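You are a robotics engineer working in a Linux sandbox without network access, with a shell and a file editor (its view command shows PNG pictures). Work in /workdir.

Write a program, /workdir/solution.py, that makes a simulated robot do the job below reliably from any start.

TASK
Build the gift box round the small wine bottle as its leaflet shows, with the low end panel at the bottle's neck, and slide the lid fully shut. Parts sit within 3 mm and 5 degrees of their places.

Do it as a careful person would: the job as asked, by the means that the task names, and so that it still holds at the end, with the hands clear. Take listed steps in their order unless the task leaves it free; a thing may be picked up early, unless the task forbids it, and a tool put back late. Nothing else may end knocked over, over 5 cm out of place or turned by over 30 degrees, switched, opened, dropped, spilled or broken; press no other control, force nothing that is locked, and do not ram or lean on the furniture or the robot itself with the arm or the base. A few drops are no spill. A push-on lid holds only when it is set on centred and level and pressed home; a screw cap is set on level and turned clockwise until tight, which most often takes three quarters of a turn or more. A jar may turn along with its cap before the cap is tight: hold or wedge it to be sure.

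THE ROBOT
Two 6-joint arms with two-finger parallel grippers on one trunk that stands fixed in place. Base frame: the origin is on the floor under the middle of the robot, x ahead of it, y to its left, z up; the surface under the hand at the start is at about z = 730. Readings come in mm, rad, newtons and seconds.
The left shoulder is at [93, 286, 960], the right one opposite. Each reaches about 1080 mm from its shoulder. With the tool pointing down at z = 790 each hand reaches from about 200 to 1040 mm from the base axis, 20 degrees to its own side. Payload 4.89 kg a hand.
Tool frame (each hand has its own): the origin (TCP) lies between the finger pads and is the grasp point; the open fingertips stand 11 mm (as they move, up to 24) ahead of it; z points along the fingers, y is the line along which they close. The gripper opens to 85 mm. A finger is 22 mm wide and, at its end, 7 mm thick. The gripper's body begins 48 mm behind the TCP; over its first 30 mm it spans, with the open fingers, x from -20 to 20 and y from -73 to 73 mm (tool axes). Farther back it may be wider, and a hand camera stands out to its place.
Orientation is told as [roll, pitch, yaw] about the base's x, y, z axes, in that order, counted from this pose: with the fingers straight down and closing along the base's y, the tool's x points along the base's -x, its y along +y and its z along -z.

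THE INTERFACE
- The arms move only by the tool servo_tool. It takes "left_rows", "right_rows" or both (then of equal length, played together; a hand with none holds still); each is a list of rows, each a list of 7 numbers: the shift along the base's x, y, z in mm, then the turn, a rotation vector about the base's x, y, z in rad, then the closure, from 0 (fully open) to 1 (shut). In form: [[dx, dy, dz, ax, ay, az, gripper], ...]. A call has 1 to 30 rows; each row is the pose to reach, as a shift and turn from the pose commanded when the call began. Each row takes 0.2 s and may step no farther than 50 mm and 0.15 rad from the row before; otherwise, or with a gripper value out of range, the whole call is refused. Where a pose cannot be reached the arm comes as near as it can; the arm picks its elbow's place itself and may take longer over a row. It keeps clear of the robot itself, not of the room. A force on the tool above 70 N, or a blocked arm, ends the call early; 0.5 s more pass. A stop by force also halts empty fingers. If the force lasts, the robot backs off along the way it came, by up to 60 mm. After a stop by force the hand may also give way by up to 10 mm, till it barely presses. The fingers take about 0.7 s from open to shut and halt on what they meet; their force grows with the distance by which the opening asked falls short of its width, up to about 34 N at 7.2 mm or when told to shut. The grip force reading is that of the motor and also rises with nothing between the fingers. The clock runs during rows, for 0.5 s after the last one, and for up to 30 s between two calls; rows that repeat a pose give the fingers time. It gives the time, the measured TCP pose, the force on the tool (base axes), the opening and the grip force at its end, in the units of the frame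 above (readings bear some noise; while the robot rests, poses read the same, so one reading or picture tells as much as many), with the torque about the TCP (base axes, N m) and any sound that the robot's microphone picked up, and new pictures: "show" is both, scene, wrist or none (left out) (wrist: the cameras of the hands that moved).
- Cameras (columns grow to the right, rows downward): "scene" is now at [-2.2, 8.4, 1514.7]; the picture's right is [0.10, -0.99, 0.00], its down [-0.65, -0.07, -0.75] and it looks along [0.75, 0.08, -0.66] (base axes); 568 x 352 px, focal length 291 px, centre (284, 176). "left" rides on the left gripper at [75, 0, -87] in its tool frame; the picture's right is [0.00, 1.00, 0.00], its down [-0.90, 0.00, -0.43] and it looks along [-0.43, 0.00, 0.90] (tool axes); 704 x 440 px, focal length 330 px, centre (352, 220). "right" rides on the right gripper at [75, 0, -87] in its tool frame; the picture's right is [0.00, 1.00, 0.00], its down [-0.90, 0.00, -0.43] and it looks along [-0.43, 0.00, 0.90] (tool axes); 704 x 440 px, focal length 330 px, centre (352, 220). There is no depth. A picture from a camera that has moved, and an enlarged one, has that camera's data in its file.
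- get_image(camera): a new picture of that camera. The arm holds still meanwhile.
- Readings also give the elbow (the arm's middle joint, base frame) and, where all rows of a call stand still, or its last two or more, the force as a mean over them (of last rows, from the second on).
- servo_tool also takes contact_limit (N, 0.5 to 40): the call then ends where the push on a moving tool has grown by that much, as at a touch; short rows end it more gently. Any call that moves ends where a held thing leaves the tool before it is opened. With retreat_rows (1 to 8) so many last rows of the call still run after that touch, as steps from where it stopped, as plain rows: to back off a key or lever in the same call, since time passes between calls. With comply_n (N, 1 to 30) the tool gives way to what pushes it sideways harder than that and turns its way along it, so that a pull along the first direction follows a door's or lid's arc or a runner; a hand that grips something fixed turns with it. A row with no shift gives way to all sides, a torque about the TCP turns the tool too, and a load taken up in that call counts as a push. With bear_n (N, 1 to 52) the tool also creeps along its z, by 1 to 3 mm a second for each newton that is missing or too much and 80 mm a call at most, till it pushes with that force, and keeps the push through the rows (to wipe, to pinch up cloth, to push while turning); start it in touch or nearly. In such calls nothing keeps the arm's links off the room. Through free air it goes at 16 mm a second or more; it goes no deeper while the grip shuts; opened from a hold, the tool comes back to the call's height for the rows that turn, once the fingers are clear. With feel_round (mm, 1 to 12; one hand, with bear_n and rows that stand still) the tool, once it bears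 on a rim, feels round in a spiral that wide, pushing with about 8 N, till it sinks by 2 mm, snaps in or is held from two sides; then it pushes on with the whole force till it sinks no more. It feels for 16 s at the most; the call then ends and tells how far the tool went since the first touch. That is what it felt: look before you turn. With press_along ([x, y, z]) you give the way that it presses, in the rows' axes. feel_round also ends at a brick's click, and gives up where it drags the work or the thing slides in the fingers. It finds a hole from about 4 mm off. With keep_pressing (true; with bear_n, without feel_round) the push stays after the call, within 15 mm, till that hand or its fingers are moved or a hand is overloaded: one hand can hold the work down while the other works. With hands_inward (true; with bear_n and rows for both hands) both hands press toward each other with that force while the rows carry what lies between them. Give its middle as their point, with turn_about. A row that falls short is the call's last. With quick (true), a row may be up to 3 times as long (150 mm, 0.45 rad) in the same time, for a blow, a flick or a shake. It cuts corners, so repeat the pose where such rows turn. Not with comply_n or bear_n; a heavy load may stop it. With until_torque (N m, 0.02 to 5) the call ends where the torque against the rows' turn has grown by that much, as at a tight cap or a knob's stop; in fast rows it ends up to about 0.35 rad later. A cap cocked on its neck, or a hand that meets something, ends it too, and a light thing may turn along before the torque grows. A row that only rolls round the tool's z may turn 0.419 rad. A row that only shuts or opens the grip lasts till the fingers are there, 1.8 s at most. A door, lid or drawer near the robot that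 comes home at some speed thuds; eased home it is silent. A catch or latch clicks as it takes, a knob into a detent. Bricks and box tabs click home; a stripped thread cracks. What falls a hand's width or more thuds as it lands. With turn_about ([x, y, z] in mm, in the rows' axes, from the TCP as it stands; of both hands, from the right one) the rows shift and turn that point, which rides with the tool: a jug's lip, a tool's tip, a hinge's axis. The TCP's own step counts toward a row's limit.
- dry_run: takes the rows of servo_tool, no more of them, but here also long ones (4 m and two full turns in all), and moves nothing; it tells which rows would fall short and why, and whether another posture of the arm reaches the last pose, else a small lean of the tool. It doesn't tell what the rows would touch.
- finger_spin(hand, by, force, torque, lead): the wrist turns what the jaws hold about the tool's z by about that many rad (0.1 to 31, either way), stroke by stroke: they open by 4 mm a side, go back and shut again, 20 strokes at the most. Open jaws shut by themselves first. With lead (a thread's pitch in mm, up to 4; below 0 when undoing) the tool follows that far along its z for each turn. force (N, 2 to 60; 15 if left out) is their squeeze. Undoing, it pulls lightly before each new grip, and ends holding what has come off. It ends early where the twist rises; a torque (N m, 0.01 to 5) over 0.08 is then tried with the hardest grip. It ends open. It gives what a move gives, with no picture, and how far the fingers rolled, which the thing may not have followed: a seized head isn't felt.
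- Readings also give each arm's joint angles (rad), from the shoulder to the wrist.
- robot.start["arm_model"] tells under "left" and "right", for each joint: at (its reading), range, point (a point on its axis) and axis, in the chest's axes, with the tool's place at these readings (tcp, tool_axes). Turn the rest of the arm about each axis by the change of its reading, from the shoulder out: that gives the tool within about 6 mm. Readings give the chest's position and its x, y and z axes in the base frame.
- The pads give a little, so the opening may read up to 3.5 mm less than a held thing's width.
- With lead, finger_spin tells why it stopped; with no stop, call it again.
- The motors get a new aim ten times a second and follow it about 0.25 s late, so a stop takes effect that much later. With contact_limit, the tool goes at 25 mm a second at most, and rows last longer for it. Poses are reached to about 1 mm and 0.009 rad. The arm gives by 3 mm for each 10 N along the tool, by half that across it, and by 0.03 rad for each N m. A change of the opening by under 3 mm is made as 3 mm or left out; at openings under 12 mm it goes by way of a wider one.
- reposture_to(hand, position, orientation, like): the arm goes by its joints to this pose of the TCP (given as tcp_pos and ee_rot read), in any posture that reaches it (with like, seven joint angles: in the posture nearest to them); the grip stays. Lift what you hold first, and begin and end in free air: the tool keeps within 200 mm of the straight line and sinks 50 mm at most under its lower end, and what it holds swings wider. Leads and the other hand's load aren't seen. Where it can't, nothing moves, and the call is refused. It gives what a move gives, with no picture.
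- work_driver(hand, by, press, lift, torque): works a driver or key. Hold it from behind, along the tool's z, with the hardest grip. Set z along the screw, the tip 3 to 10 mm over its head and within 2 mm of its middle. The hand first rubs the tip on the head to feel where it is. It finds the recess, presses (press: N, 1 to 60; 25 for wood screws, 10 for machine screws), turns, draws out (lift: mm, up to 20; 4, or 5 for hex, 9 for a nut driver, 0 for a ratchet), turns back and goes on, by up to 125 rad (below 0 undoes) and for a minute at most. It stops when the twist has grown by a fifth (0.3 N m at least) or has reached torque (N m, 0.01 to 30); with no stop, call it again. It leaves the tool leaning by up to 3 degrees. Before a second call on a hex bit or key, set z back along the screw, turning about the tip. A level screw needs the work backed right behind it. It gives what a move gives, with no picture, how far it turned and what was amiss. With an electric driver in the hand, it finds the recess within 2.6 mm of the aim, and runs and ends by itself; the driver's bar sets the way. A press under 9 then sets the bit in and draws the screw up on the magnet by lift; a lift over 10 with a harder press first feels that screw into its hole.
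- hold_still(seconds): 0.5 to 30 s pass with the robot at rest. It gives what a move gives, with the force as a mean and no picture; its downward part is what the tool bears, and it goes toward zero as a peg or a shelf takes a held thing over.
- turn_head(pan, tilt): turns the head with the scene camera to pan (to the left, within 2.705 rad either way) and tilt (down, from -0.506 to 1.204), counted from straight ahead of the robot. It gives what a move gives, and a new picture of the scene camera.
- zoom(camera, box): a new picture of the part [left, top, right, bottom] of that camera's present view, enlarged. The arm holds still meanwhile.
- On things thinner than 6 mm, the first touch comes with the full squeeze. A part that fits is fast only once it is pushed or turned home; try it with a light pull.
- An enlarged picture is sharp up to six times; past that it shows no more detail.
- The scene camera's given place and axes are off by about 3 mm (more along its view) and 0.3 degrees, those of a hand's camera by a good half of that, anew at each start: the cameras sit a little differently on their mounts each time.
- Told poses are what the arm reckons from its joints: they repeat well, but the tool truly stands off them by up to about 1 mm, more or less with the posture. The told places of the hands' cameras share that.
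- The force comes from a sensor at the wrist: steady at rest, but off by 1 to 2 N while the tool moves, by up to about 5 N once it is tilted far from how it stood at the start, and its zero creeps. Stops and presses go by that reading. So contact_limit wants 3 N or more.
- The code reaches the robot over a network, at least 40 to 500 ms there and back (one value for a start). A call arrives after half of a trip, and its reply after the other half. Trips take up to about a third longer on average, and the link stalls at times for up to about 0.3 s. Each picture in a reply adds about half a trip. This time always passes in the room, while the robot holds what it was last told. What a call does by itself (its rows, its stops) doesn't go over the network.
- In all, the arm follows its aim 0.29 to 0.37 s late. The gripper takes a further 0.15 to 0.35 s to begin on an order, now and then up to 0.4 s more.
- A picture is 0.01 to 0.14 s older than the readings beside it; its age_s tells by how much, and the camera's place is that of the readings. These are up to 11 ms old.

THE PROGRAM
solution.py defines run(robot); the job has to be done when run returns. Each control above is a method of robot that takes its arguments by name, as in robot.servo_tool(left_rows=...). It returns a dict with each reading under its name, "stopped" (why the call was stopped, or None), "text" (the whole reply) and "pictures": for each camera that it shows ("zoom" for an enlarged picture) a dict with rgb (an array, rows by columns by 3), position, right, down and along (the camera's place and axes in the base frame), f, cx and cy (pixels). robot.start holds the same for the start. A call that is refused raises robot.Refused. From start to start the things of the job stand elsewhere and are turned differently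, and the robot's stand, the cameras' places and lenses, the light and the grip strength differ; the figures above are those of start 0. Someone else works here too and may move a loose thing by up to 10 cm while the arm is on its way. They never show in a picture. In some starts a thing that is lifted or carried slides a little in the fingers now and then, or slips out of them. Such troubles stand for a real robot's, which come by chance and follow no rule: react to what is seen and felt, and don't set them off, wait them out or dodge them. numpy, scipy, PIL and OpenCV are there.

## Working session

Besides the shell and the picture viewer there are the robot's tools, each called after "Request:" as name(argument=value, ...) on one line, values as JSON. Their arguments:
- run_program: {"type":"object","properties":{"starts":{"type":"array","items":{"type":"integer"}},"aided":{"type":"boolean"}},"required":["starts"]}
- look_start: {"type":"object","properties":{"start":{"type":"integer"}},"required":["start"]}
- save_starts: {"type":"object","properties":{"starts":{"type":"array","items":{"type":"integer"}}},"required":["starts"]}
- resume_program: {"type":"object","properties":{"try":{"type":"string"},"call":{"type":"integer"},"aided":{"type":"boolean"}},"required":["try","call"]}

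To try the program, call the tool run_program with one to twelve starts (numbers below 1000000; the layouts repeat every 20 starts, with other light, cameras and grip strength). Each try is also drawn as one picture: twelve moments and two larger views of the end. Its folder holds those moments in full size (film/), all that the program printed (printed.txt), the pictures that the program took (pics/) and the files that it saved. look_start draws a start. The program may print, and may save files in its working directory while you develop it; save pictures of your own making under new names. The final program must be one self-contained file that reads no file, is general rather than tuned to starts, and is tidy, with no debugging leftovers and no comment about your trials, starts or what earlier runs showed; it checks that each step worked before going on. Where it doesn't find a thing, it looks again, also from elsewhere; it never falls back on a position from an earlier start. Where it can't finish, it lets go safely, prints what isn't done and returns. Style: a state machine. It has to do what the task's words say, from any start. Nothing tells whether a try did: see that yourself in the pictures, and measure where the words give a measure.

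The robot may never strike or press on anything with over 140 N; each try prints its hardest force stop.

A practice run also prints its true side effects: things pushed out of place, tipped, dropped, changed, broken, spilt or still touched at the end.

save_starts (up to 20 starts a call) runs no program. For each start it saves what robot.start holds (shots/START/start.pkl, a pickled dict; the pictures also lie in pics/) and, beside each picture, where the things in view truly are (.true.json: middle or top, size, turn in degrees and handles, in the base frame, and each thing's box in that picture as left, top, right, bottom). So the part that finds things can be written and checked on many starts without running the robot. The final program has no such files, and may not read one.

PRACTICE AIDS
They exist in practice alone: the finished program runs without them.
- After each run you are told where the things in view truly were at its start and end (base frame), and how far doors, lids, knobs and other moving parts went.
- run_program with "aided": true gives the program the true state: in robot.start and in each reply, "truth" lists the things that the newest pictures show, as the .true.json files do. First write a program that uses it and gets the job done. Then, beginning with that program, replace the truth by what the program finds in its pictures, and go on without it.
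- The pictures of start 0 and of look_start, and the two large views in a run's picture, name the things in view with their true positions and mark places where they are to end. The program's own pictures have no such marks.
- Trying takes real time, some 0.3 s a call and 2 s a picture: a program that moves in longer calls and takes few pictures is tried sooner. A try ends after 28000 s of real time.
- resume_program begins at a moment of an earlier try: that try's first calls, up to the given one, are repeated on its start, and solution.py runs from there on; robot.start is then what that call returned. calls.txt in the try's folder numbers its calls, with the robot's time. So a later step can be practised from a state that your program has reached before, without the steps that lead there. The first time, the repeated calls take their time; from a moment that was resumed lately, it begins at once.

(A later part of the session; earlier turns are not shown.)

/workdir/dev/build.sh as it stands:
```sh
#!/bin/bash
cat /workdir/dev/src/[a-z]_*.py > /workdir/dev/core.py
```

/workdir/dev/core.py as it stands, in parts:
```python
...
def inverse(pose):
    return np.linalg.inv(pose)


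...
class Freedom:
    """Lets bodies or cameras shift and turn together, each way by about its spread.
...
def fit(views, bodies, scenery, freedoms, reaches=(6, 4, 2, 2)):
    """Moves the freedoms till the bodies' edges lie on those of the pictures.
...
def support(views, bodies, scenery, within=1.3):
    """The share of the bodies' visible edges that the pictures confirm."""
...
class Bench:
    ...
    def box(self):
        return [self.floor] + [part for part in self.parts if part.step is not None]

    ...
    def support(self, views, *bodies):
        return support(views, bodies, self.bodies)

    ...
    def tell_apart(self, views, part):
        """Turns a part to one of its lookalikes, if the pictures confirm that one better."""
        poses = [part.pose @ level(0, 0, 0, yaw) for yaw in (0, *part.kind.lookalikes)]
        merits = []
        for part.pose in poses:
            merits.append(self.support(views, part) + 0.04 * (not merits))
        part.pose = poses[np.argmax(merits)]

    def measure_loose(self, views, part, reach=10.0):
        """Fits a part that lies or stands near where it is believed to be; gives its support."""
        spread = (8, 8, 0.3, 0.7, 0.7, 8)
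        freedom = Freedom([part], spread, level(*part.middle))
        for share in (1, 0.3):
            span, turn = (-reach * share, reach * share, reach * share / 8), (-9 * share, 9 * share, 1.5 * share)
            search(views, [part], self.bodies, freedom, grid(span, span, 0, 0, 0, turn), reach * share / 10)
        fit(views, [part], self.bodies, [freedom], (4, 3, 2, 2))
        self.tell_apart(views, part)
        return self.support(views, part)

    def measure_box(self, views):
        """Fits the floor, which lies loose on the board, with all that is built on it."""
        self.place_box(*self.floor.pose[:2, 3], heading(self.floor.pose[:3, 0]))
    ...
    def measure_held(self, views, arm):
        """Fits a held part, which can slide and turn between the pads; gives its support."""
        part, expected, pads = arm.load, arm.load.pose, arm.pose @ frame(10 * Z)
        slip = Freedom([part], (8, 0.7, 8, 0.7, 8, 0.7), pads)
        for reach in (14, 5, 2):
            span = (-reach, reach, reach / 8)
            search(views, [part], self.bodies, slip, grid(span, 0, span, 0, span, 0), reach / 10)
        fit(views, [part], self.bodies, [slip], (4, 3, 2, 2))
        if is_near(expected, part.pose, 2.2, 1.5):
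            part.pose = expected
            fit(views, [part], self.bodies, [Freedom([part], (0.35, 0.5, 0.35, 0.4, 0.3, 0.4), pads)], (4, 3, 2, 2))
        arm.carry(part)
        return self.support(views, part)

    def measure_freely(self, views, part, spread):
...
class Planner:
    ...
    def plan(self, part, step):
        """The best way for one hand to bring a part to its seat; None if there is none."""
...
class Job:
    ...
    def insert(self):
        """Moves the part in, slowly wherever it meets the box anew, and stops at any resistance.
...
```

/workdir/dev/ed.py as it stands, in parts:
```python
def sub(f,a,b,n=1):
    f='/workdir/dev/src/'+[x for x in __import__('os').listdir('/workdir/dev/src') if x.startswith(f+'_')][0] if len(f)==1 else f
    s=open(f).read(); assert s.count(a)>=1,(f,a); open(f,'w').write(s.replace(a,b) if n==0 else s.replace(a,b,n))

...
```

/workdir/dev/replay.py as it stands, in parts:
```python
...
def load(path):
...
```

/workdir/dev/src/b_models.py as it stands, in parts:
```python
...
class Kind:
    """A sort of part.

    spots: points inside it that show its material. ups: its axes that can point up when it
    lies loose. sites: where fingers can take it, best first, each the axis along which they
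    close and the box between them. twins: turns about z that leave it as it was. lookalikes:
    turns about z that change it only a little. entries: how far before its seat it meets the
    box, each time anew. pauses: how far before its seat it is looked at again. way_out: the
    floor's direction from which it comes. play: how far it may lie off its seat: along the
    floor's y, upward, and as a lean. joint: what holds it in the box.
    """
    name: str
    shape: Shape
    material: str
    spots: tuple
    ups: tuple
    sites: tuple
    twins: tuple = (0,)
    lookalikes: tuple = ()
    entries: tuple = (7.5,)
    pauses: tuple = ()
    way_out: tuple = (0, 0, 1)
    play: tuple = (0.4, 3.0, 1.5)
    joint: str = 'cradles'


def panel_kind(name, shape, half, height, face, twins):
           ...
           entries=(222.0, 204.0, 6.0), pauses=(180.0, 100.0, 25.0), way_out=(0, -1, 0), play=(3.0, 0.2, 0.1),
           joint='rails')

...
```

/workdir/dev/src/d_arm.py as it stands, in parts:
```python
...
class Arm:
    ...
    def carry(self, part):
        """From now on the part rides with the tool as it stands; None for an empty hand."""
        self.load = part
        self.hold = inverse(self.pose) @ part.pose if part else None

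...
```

```bash
cd /workdir/dev; cat lg.sh; cat ov.py; cat replay.py; cat brief.py; ls ../runs | tail -20; bash lg.sh 027_start24 7 | cut -c1-220 | head -120
```

```text
#!/bin/bash
# lg.sh run step
awk -v s=$2 '/^[a-z]/{on=($3==s && $1!="choose")} on' /workdir/runs/$1/log.txt | sed -e 's/(\(left\|right\) hand): the force.*//' -e 's/ real .*//' -e 's/ [0-9.]*s$//' -e 's/  */ /g' | grep -v "^ [be] [lr] " | cut -c1-130
import sys
from replay import *
def show(files,size=420,pad=14,measure=True):
    ims=[]
    for f in files:
        f=glob.glob('/workdir/runs/%s/m%03d_*.pkl'%(f.split('/')[0],int(f.split('/')[1])))[0]
        views,b,args=load(f);part=b.bodies[args[0]]
        if not measure: pass
        elif 'held' in f: b.measure_held(views,FakeArm(args[1],part))
        elif 'seated' in f: b.measure_seated(views,part)
        elif 'offered' in f: b.measure_offered(views,part)
        else: b.measure_loose(views,part)
        print(f[-26:],part.middle,[round(b.support([v],part),2) for v in views])
        for v in views:
            c=around(v,[part],pad);sc=min(6,size/max(c[2]-c[0],c[3]-c[1],1))
            ims.append(overlay(v,[part]+[x for x in b.box if x is not part],b.bodies,sc,c,1.8))
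    sheet(ims,'/tmp/a.png',1500)
if __name__=='__main__': show(sys.argv[1:])
from dbg import *
import pickle,glob
np.set_printoptions(precision=1,suppress=True,linewidth=200)
KINDS={k.name:k for k,_ in STEPS}
import os,functools,core
@functools.lru_cache(2)
def thumbs(d):
    fs=sorted(glob.glob(d+'/pics/*.png'));return fs,[cv2.resize(cv2.imread(f,0),(32,20),interpolation=cv2.INTER_AREA).astype(float) for f in fs]
def reblur(path,w):
    old=cv2.imdecode(w.image,1).astype(np.float32)
    fs,T=thumbs(os.path.dirname(path));t=cv2.resize(cv2.cvtColor(old,cv2.COLOR_RGB2GRAY),(32,20),interpolation=cv2.INTER_AREA)
    e=[np.std(x/x.mean()-t/t.mean()) for x in T];raw=cv2.imread(fs[np.argmin(e)])[:,:,::-1].astype(np.float32)
    g=np.median(old/np.maximum(cv2.GaussianBlur(raw,(0,0),.8),1),(0,1))
    return View(dict(rgb=raw,f=1,cx=0,cy=0),None,g,None).image
def load(path):
    vs,B,args=pickle.load(open(path,'rb'))
    views=[]
    for w in vs:
        v=View.__new__(View);v.__dict__.update({k:x for k,x in w.__dict__.items() if k in('pose','size','focal','centre','robot_solids')});v.image=reblur(path,w);views.append(v)
    bench=Bench(B[0][1]);bench.floor.pose=B[2][1];bench.parts=[];bench.missing=[]
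    for n,p,s in B[3:]:
        q=Part(KINDS[n],p);q.step=s;bench.parts.append(q)
    return views,bench,args
class FakeArm:
    def __init__(s,pose,part): s.pose=pose;s.load=part;s.hold=inverse(pose)@part.pose
    def carry(s,p): s.hold=inverse(s.pose)@p.pose
def facepts(body,eye,m=2.0):
    P=[]
    for b in body.solids:
        for k in range(3):
            for s in (-1,1):
                n=s*b[k];c=b[3]+n*b[4,k]
                if unit(eye-c)@n<0.2: continue
                i,j=[a for a in range(3) if a!=k]
                if min(b[4,i],b[4,j])<m: continue
                for u in np.linspace(-1,1,5):
                    for v in np.linspace(-1,1,5):
                        P.append((c+u*(b[4,i]-m)*b[i]+v*(b[4,j]-m)*b[j],abs(n[2])>.7))
    return P
import sys,re,glob,numpy as np
for a in sys.argv[1:]:
  for d in sorted(glob.glob('/workdir/runs/'+a+'*')):
    print('==',d.split('/')[-1]);st='';pk=[]
    for l in open(d+'/log.txt'):
        l=l.rstrip()
        if not l.startswith(' '):
            if pk: print(' ',st,pk) if len(pk)>3 else 0;pk=[]
            st=' '.join(l.split()[:5:2]);
            if l.startswith('review'): print(' ',st)
            continue
        m=re.match(r'\s+(\d+) (\w+) d \[(.*?)\] \[(.*?)\] sup (\[.*?\]) (\S*)',l)
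        if l.startswith('     w '):
            v=eval('['+l[7:].replace(') (','),(')+']');pk.append(v[arm=='right'][0])
        if '   plan' in l: arm='right' if ' right ' in l else 'left'
        if m:
            k=m.group(2);dd=np.array(m.group(3).split(),float);r=np.array(m.group(4).split(),float)
            if k in('kit','head'): continue
            if np.linalg.norm(dd)>(1.7 if k=='seated' else 3.5) or np.linalg.norm(r)>2.5 or float(m.group(6))<.65: print(' ',st,re.sub(r'\s+',' ',l).split(' at ')[0][:125])
        elif 'SETBACK' in l or ' old ' in l: print(' ',st,re.sub(r'\s+',' ',l)[:95])
        elif l.startswith('   !') and 'changed by as much' not in l: print(' ',st,re.sub(r'\s+',' ',l)[22:70])
        elif 'locate 2' in l and (not st.startswith('search 0') or float(l.split()[-2])<.65):
            print(' ',st,re.sub(r'\s+',' ',l)[:120])
        elif 'plan' in l and (float(l.split('cost')[1].split()[0])>6 or 'False' in l): print(' ',st,re.sub(r'\s+',' ',l))
    print('  end',st)
021_start28
021_start29
021_start30
022_start26
023_start26
024_start26
025_start20
025_start24
025_start28
025_start29
026_start20
026_start24
026_start28
026_start29
027_start20
027_start24
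027_start28
027_start32
027_start35
027_start38
approach step 7 call 168 t 368
 40 loose d [ 1.3 -0.3 0.1] [-0.2 0.4 -0. ] sup [0.94, 0.94] 0.94 at [840.1 319.6 785.1]
grip step 7 call 171 t 373
 f [840.8 318.5 828.9] [ 0.3 -0.5 0.5] [5. 7. 4.]
 opening 16.1
lift step 7 call 173 t 380
 f [840.5 318.6 868.6] [ 0.2 -0.6 -0.7] [ 7. 3. -1.]
carry step 7 call 174 t 382
align step 7 call 176 t 391
 40 box d [-0.8 -0.6 -0.1] [-0.1 0. -0.1] sup [0.78, 0.95] 0.88 at [784.2 20.5 749.4]
 41 held d [ 1. 1.1 -0.3] [-0.3 -1.5 -0. ] sup [1.0, 0.91] 0.93 at [833.6 23.1 891.8]
 f [831.3 22.2 936. ] [ 0.6 -0.2 -0.5] [ 1. 16. -1.]
insert step 7 call 179 t 394
 f [831.3 22.6 917.8] [0.6 0.3 0. ] [-5. 13. 1.]
 short 79.3
align step 7 call 180 t 396
 41 box d [ 0.2 -0.2 -0.2] [0. 0. 0.] sup [0.78, 0.95] 0.87 at [784.4 20.3 749.2]
 42 held d [ 0. -0. -0.1] [-0. -0.1 0. ] sup [1.0, 0.88] 0.91 at [831.5 20.8 873.4]
 f [831.3 22.6 918. ] [0.4 0.3 0.3] [-4. 11. 1.]
find_grooves step 7 call 183 t 399
 w (0.3, 0.12) (0.1, 0.2)
 w (3.8, 4.23) (0.2, 0.2)
 w (-0.2, -0.45) (0.1, 0.19)
 w (3.4, 3.76) (0.0, 0.19)
 w (-0.3, -0.26) (0.2, 0.18)
 w (2.3, 2.15) (-0.1, 0.22)
 w (-1.0, -0.77) (0.2, 0.2)
 w (3.9, 4.08) (0.1, 0.19)
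 w (-0.4, -0.55) (0.2, 0.2)
 w (3.7, 3.74) (0.2, 0.18)
 w (-0.7, -0.67) (0.3, 0.17)
 w (4.2, 3.99) (0.1, 0.18)
 w (-0.1, -0.3) (0.4, 0.14)
 w (2.1, 2.08) (0.1, 0.14)
 SETBACK the side panel does not find its grooves
recover step 7 call 218 t 453
 f [833.4 22.6 936. ] [ 0.6 -0.4 -0.2] [ 8. 12. -1.]
align step 7 call 219 t 455
 42 box d [-0.1 0.1 0.1] [ 0. -0. 0.] sup [0.81, 0.94] 0.87 at [784.3 20.4 749.3]
 43 held d [-0. 0.3 0.1] [ 0.4 0.4 -0. ] sup [0.99, 0.92] 0.93 at [833.3 21.2 891.8]
 44 old 2 d [-0.1 -0. 0.3] [-0.3 -0.4 90.3] 0.88
 SETBACK a corner post has been pushed over
recover step 7 call 221 t 455
 f [833.5 22.6 937.1] [ 0.5 -0.4 -0.6] [ 7. 13. -2.]
review step 7 call 223 t 464
carry step 7 call 226 t 477
align step 7 call 227 t 483
 44 box d [-0.2 -0.3 -0.1] [-0. 0. -0.] sup [0.86, 0.95] 0.88 at [784.1 20.1 749.1]
 45 held d [-0.2 -0.1 -0.4] [ 0.1 0.3 -0. ] sup [0.99, 0.91] 0.93 at [831.3 20.5 891.9]
 f [831.1 22.6 936.4] [ 0.3 0.4 -0.4] [-3. 11. 1.]
insert step 7 call 230 t 486
 f [830.7 22.4 918. ] [ 0.2 -0.3 0. ] [6. 9. 1.]
 short 79.3
align step 7 call 231 t 487
 45 box d [-0.2 0. -0.3] [ 0. -0. 0.1] sup [0.82, 0.95] 0.87 at [783.9 20.2 748.8]
 46 held d [-0. 0. -0.2] [ 0. 0. -0.] sup [1.0, 0.9] 0.92 at [831.5 20.6 873.2]
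 f [830.8 22.4 918.1] [ 0.7 0.1 -0.2] [ 1. 15. 2.]
find_grooves step 7 call 234 t 490
 w (0.1, 0.01) (0.6, 0.62)
 w (3.8, 3.56) (0.6, 0.6)
 w (-0.6, -0.59) (0.9, 0.65)
 w (3.6, 3.56) (0.6, 0.62)
 w (-0.7, -0.48) (0.4, 0.6)
 w (1.9, 2.14) (0.6, 0.63)
 w (-0.2, -0.18) (0.4, 0.66)
 w (2.3, 2.2) (0.6, 0.62)
 w (-0.8, -0.64) (0.6, 0.61)
 w (2.8, 2.69) (0.5, 0.59)
 w (-0.6, -0.32) (0.5, 0.56)
 w (3.5, 3.52) (0.5, 0.56)
 w (-0.5, -0.5) (0.6, 0.57)
 w (-0.1, 0.03) (0.4, 0.61)
 w (-0.1, -0.01) (0.7, 0.61)
align step 7 call 270 t 546
 46 box d [0.4 0.2 0.2] [-0. 0. 0.] sup [0.82, 0.98] 0.88 at [784.3 20.4 749. ]
 47 held d [0. 0.1 0.5] [ 0.1 -0. -0. ] sup [0.99, 0.82] 0.86 at [832.7 21. 865.3]
 48 old 1 d [-0.9 0. 1.1] [-0.1 -1.5 -0.5] 0.92
 f [833.1 22.7 909.7] [ 0.3 -0.4 0.2] [10. 10. 3.]
insert step 7 call 273 t 549
 f [832.6 22.7 838. ] [ 0.6 -0.4 0.9] [-3. 13. 2.]
 short -0.2
release step 7 call 274 t 554
inspect step 7 call 276 t 558
 48 box d [0.2 0.3 0.4] [-0. 0. -0.1] sup [0.81, 0.98] 0.85 at [784.5 20.6 749.4]
 49 seated d [-0. 0.1 0. ] [-0.1 0.1 0. ] sup [0.96, 0.91] 0.93 at [831.6 21.1 794.3]
```

```bash
cd /workdir/dev; ls ../runs/027_start24 | grep -v "^m0\|^cp" ; python ov.py 027_start24/42 027_start24/46 027_start24/47; grep -n "align step 7 call 180" -A12 ../runs/027_start24/log.txt | cut -c1-200
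```

```text
calls.txt
film
film.png
log.txt
pics
printed.txt
solution.py
start.pkl
/027_start24/m042_held.pkl [831.5  20.8 873.4] [np.float64(1.0), np.float64(0.88)]
/027_start24/m046_held.pkl [831.5  20.6 873.2] [np.float64(1.0), np.float64(0.9)]
/027_start24/m047_held.pkl [832.7  21.  865.3] [np.float64(0.99), np.float64(0.82)]
346:align step 7 call 180 t 396 real 389
347-      b l [0.03, -0.83, 0.08] -89 [0.3, -0.26, -0.32] [0.13, 0.14, 0.08]
348-   41 box d [ 0.2 -0.2 -0.2] [0. 0. 0.] sup [0.78, 0.95] 0.87 at [784.4  20.3 749.2] 0.3s
349-   42 held d [ 0.  -0.  -0.1] [-0.  -0.1  0. ] sup [1.0, 0.88] 0.91 at [831.5  20.8 873.4] 0.2s
350-     f [831.3  22.6 918. ] [0.4 0.3 0.3] [-4. 11.  1.]
351-      e l 0 slow [0.05, 0.31, 0.3] [0.13, 0.07, -0.05]
352-find_grooves step 7 call 183 t 399 real 393
353-      e l 0 fast [0.05, 0.31, 0.3] [0.13, 0.07, -0.05]
354-     w (0.3, 0.12) (0.1, 0.2)
355-      e l 5 fast [0.05, 0.31, 2.39] [0.07, 0.07, -0.05]
356-     w (3.8, 4.23) (0.2, 0.2)
357-      e l 5 fast [0.05, 0.21, -0.4] [0.13, 0.07, -0.05]
358-      e l 0 fast [-0.15, 0.12, -0.4] [0.13, 0.07, -0.05]
```

View /tmp/a.png

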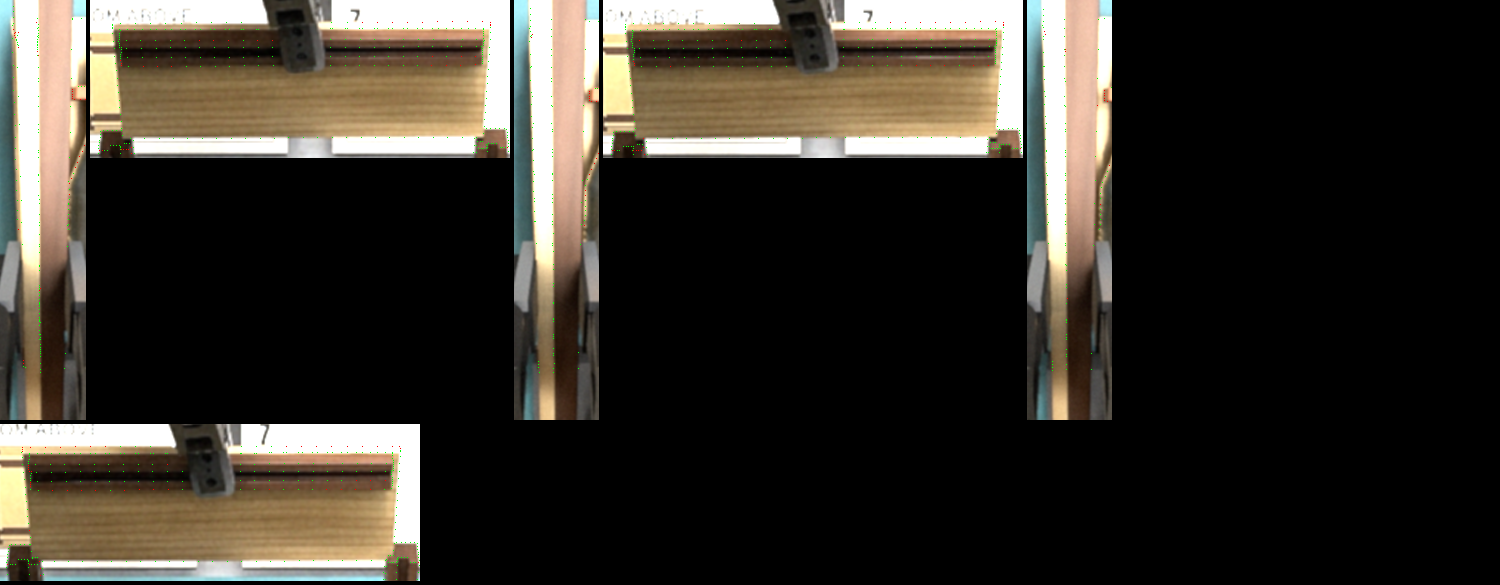

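```bash
cd /workdir/dev; cat > t12.py <<'E'
from replay import *
import sys,re
for d in sorted(glob.glob('/workdir/runs/02[567]_*')):
    out=[]
    for f in sorted(glob.glob(d+'/m*_held.pkl')):
        vs,B,args=pickle.load(open(f,'rb'))
        n,p,s=B[args[0]]
        h=inverse(args[1])@p
        k=np.abs(h[1,:3]).argmax();ax=h[:3,k]*np.sign(h[1,k])
        out.append((n[:4],round(np.degrees(ax[2]),1),round(np.degrees(ax[0]),1)))
    print(d[-11:],' '.join(f'{a}:{b},{c}' for a,b,c in out if a in('side','tall','low ')))
    print('     ',' '.join(f'{a}:{b},{c}' for a,b,c in out if a not in('side','tall','low ')))
E
python t12.py | cut -c1-700; cat ../shots/0/pics/*scene*.true.json | head -c 900
```

```text
025_start20 
      corn:0.1,0.1
025_start24 
      corn:-0.2,-0.1
025_start28 
      corn:0.2,0.0
025_start29 
      corn:-0.0,-0.2
026_start20 
      corn:0.1,0.2 corn:0.1,-0.2 corn:0.1,0.2 corn:-0.2,-0.1 foot:0.1,0.1 neck:0.2,0.0 corn:0.1,-0.1 corn:0.3,-0.0 neck:0.1,0.0 corn:0.0,0.1 corn:0.2,-0.3 neck:0.2,-0.2
026_start24 side:-0.3,0.8 side:-0.6,0.1 side:-0.7,0.1 side:-0.6,-0.0 side:-0.5,-0.1 side:-0.6,-0.0 side:-0.4,-0.0 side:-0.4,-0.0
      corn:0.1,0.2 corn:0.1,0.1 corn:0.1,0.0 corn:0.1,-0.0 foot:-0.4,-0.1 neck:-0.3,0.0 bott:-0.1,-0.6 bott:-0.1,-0.5
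026_start28 
      corn:-0.2,-0.1 corn:-0.3,-0.0 corn:0.1,0.2
026_start29 side:0.0,-0.1 side:-0.7,-0.3 side:-0.8,-0.3 side:-0.9,-0.3 side:-0.7,-0.4 side:-0.8,-0.5 side:-1.0,-0.5 side:-0.1,-0.0 side:0.3,-0.1 side:0.2,-0.1 tall:0.1,-0.1 tall:-0.6,-0.2 tall:-0.7,-0.2 tall:-0.7,-0.2 tall:-0.5,-0.2 tall:-0.5,-0.1 tall:-0.4,-0.2 tall:-0.4,-0.1 tall:-0.3,-0.2 low :0.2,0.1 low :-0.4,0.2 low :-0.3,0.1 low :-0.3,0.0
      corn:0.3,-0.1 corn:0.2,-0.2 corn:-0.2,-0.2 corn:-0.2,-0.1 corn:-0.0,-0.0 foot:-0.1,-0.0 neck:-0.1,0.3 bott:0.0,-0.2 lid:0.0,-0.2 lid:-0.5,-0.1 lid:-0.7,-0.1 lid:-0.7,-0.2
027_start20 side:0.2,0.1 side:-0.7,0.2 side:-0.8,0.1 side:-0.3,0.2 side:0.1,0.1 side:0.2,0.0 side:0.0,0.1 tall:-0.0,-0.1 tall:-0.2,-0.0 tall:-0.2,-0.0 low :-0.1,0.0 low :-0.3,0.0 low :-0.2,0.0
      corn:0.1,-0.1 corn:0.4,-0.1 corn:-0.1,0.2 corn:0.3,-0.0 foot:-0.1,-0.2 neck:0.0,0.1 bott:0.1,-0.2 lid:0.2,0.2 lid:-0.9,-0.2 lid:-1.0,-0.1 lid:-1.0,-0.1
027_start24 side:-0.1,0.1 side:1.4,-0.1 side:1.5,-0.1 side:1.1,-0.1 side:0.8,-0.1 side:0.8,-0.1 side:-0.0,-0.1 side:0.4,-0.0 side:0.5,0.0 side:1.1,0.1 side:1.0,0.1
      corn:0.2,-0.1 corn:-0.1,0.2 corn:0.0,-0.1 corn:0.2,0.0 corn:0.0,-0.1 foot:-0.1,0.1 neck:0.3,-0.1 bott:0.3,0.1
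027_start28 side:-0.3,0.0 side:0.7,-0.1 side:0.8,-0.1 side:-0.2,0.1 side:0.0,-0.0 side:-0.0,-0.1 side:0.1,-0.1 tall:-0.2,-0.2 tall:-0.5,-0.2 tall:-0.6,-0.2 low :0.2,0.1 low :-0.3,0.2 low :-0.2,-0.0
      corn:-0.0,0.1 corn:-0.0,-0.1 corn:0.1,0.2 corn:-0.1,0.3 foot:-0.2,0.3 neck:-0.2,-0.3 bott:0.1,-0.2 lid:0.0,0.0 lid:-0.7,-0.1 lid:-1.0,-0.0 lid:-1.1,-0.0
027_start32 side:0.3,0.2 side:-0.3,0.1 side:-0.4,0.2 side:-0.4,0.2 side:-0.1,-0.1 side:0.3,-0.0 side:0.3,-0.0 tall:-0.1,-0.2 tall:-0.1,0.0 tall:-0.1,0.1 tall:-0.0,0.0 tall:-0.1,0.0 tall:-0.0,0.0 tall:-0.1,-0.0 tall:-0.0,-0.0 low :-0.0,-0.0 low :-0.2,0.1 low :-0.2,0.0 low :-0.2,0.0 low :-0.2,0.1 low :-0.2,0.1 low :-0.1,0.1 low :-0.2,0.0 low :-0.2,0.0 low :-0.2,0.1 low :-0.3,0.1 low :-0.2,0.1 low :-0.1,0.1 low :-0.3,0.0 low :-0.2,0.0 low :0.1,-0.3 low :-0.2,-0.0 low :-0.2,-0.0 low :-0.3,0.1 low :-0.3,-0.0 low :-0.1,-0.1 low :-0.2,0.0
      corn:-0.1,0.2 corn:-0.2,-0.1 corn:0.1,-0.3 corn:-0.0,0.2 foot:0.0,-0.2 neck:-0.2,0.0 bott:0.1,-0.0 lid:0.5,-0.4 lid:-0.1,-0.4 lid:-0.4,-0.2 lid:-0.3,-0.2
027_start35 side:0.5,-0.1 side:-1.2,-0.1 side:-0.4,-0.1 side:-0.3,0.1 side:-0.1,0.0 side:-0.0,-0.1 tall:-0.0,0.2 tall:0.0,-0.1 tall:0.1,-0.1 low :-0.3,0.1 low :0.0,-0.1 low :0.1,-0.1
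      corn:-0.1,-0.1 corn:0.1,0.0 corn:0.1,0.2 corn:0.1,0.2 foot:-0.2,-0.0 neck:0.0,0.1 bott:0.0,-0.4 bott:-0.3,-0.6 bott:-0.3,-0.6 lid:0.2,-0.2 lid:-0.3,-0.1 lid:-0.7,-0.1 lid:-0.8,-0.1
027_start38 side:-0.2,0.2 side:0.2,0.1 side:0.2,0.2 side:0.2,0.1 side:-0.4,0.1 side:-0.2,0.0 side:-0.2,0.1 side:-0.3,0.1
      corn:0.1,0.1 corn:0.1,-0.2 corn:-0.1,0.1 corn:-0.2,0.2 foot:-0.0,0.1 foot:-0.0,0.3 neck:0.0,-0.1 bott:-0.1,-0.0
{"time_s": 0.0, "things": [{"name": "grooved walnut corner post", "centre": [705.0, -95.0, 790.0], "size": [18.0, 18.0, 83.0], "yaw": 0.0, "tilt": 0, "foot_top_z": [748.0, 832.0], "box": [331, 193, 339, 212]}, {"name": "grooved walnut corner post", "centre": [705.0, -145.0, 790.0], "size": [18.0, 18.0, 83.0], "yaw": -90.0, "tilt": 0, "foot_top_z": [748.0, 832.0], "box": [345, 194, 354, 214]}, {"name": "grooved walnut corner post", "centre": [705.0, -195.0, 790.0], "size": [18.0, 18.0, 83.0], "yaw": -90.0, "tilt": 0, "foot_top_z": [748.0, 832.0], "box": [360, 195, 369, 215]}, {"name": "grooved walnut corner post", "centre": [705.0, -245.0, 790.0], "size": [18.0, 18.0, 83.0], "yaw": -180.0, "tilt": 0, "foot_top_z": [748.0, 832.0], "box": [374, 196, 385, 216]}, {"name": "railed side panel", "centre": [836.0, 420.0, 785.0], "size": [206.0, 16.0, 76.0], "yaw": -90.0, "tilt": 1, "foot_top_z": 
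```

```bash
cd /workdir/runs; for d in */; do d=${d%/}; [ -f $d/log.txt ] || continue; m=$(awk '/^[a-z]+ step/{s=$1" "$3" t"$7} /left the tool|slipped out/{print s}' $d/log.txt | uniq | tr '\n' ';'); last=$(grep -E '^[a-z_]+ step' $d/log.txt | tail -1 | cut -d' ' -f1,3); first=$(grep -E '^[a-z_]+ step' $d/log.txt | head -1 | cut -d' ' -f1,3); echo "$d [$first -> $last] $m"; done
```

```text
013_start1 [survey 0 -> inspect 1] 
014_start1 [survey 0 -> grip 9] 
015_start5 [survey 0 -> insert 1] 
016_start5 [survey 0 -> finish 12] 
017_start5 [survey 0 -> survey 11] 
018_start5 [survey 0 -> finish 12] 
019_start0 [survey 0 -> choose 4] 
019_start13 [survey 0 -> choose 7] carry 3 t147;
019_start2 [survey 0 -> finish 12] 
019_start7 [survey 0 -> finish 12] 
021_start20 [survey 0 -> choose 4] 
021_start21 [survey 0 -> finish 12] 
021_start23 [survey 0 -> finish 12] carry 4 t385;
021_start24 [survey 0 -> finish 12] 
021_start26 [survey 0 -> finish 12] 
021_start28 [survey 0 -> finish 12] 
021_start29 [survey 0 -> approach 6] 
021_start30 [survey 0 -> finish 12] 
022_start26 [survey 0 -> align 3] 
024_start26 [survey 0 -> align 3] 
025_start20 [survey 0 -> align 0] 
025_start24 [survey 0 -> align 0] 
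025_start28 [survey 0 -> align 0] 
025_start29 [survey 0 -> align 0] 
026_start20 [survey 0 -> search 2] 
026_start24 [survey 0 -> choose 0] 
026_start28 [survey 0 -> grip 2] 
026_start29 [survey 0 -> finish 12] 
027_start20 [survey 0 -> finish 12] 
027_start24 [survey 0 -> choose 8] 
027_start28 [survey 0 -> finish 12] 
027_start32 [survey 0 -> finish 12] 
027_start35 [survey 0 -> finish 12] 
027_start38 [survey 0 -> search 8] carry 8 t541;
```

```bash
cd /workdir/dev; cat ed.py; cat > /tmp/e.py <<'E'
import sys; sys.path.insert(0,'/workdir/dev')
from ed import *
sub('b',"""    floor's y, upward, and as a lean. joint: what holds it in the box.
""","""    floor's y, upward, and as a lean. joint: what holds it in the box. sag: how far its weight
    may tilt it against the pads.
""")
sub('b',"""    joint: str = 'cradles'
""","""    joint: str = 'cradles'
    sag: float = 0.05
""")
sub('b',"joint='rails')","joint='rails', sag=0.5)")
sub('e',"slip = Freedom([part], (8, 0.7, 8, 0.7, 8, 0.7), pads)","slip = Freedom([part], (8, 0.7, 8, part.kind.sag, 8, 0.7), pads)")
sub('e',"""            fit(views, [part], self.bodies, [Freedom([part], (0.35, 0.5, 0.35, 0.4, 0.3, 0.4), pads)], (4, 3, 2, 2))
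""","""            firm = Freedom([part], (0.35, 0.5, 0.35, part.kind.sag, 0.3, 0.4), pads)
            fit(views, [part], self.bodies, [firm], (4, 3, 2, 2))
""")
sub('e',"""        fit(views, [part], self.bodies, [freedom], (4, 3, 2, 2))
        self.tell_apart(views, part)
        return self.support(views, part)

    def is_in_sight""","""        fit(views, [part], self.bodies, [freedom], (4, 3, 2, 2))
        if part.step == max(built.step for built in self.box[1:]):
            self.tell_apart(views, part)
        return self.support(views, part)

    def is_in_sight""")
sub('g',"""        arm.carry(part)
        self.fumbles, self.nudge = 0, np.zeros(3)
""","""        part.pose = arm.pose @ inverse(plan.grasp.pose)
        arm.carry(part)
        self.fumbles, self.nudge = 0, np.zeros(3)
""")
E
python /tmp/e.py; bash build.sh; cat ../solution.py; cat shim.py
```

```text
def sub(f,a,b,n=1):
    f='/workdir/dev/src/'+[x for x in __import__('os').listdir('/workdir/dev/src') if x.startswith(f+'_')][0] if len(f)==1 else f
    s=open(f).read(); assert s.count(a)>=1,(f,a); open(f,'w').write(s.replace(a,b) if n==0 else s.replace(a,b,n))

def cut(f,start,end,new):
    import glob
    p=glob.glob('/workdir/dev/src/%s_*.py'%f)[0];a=open(p).read();i=a.index(start);j=a.index(end,i) if end else len(a)
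    open(p,'w').write(a[:i]+new+a[j:])
import sys; sys.path.insert(0,'/workdir/dev')
import logged
def run(robot):
    logged.run(robot,lambda job,n:sum(job.setbacks)>10)
import sys; sys.path.insert(0,'/workdir/dev')
import logged
def run(robot):
    logged.run(robot,lambda job,n:sum(job.setbacks)>10)
```

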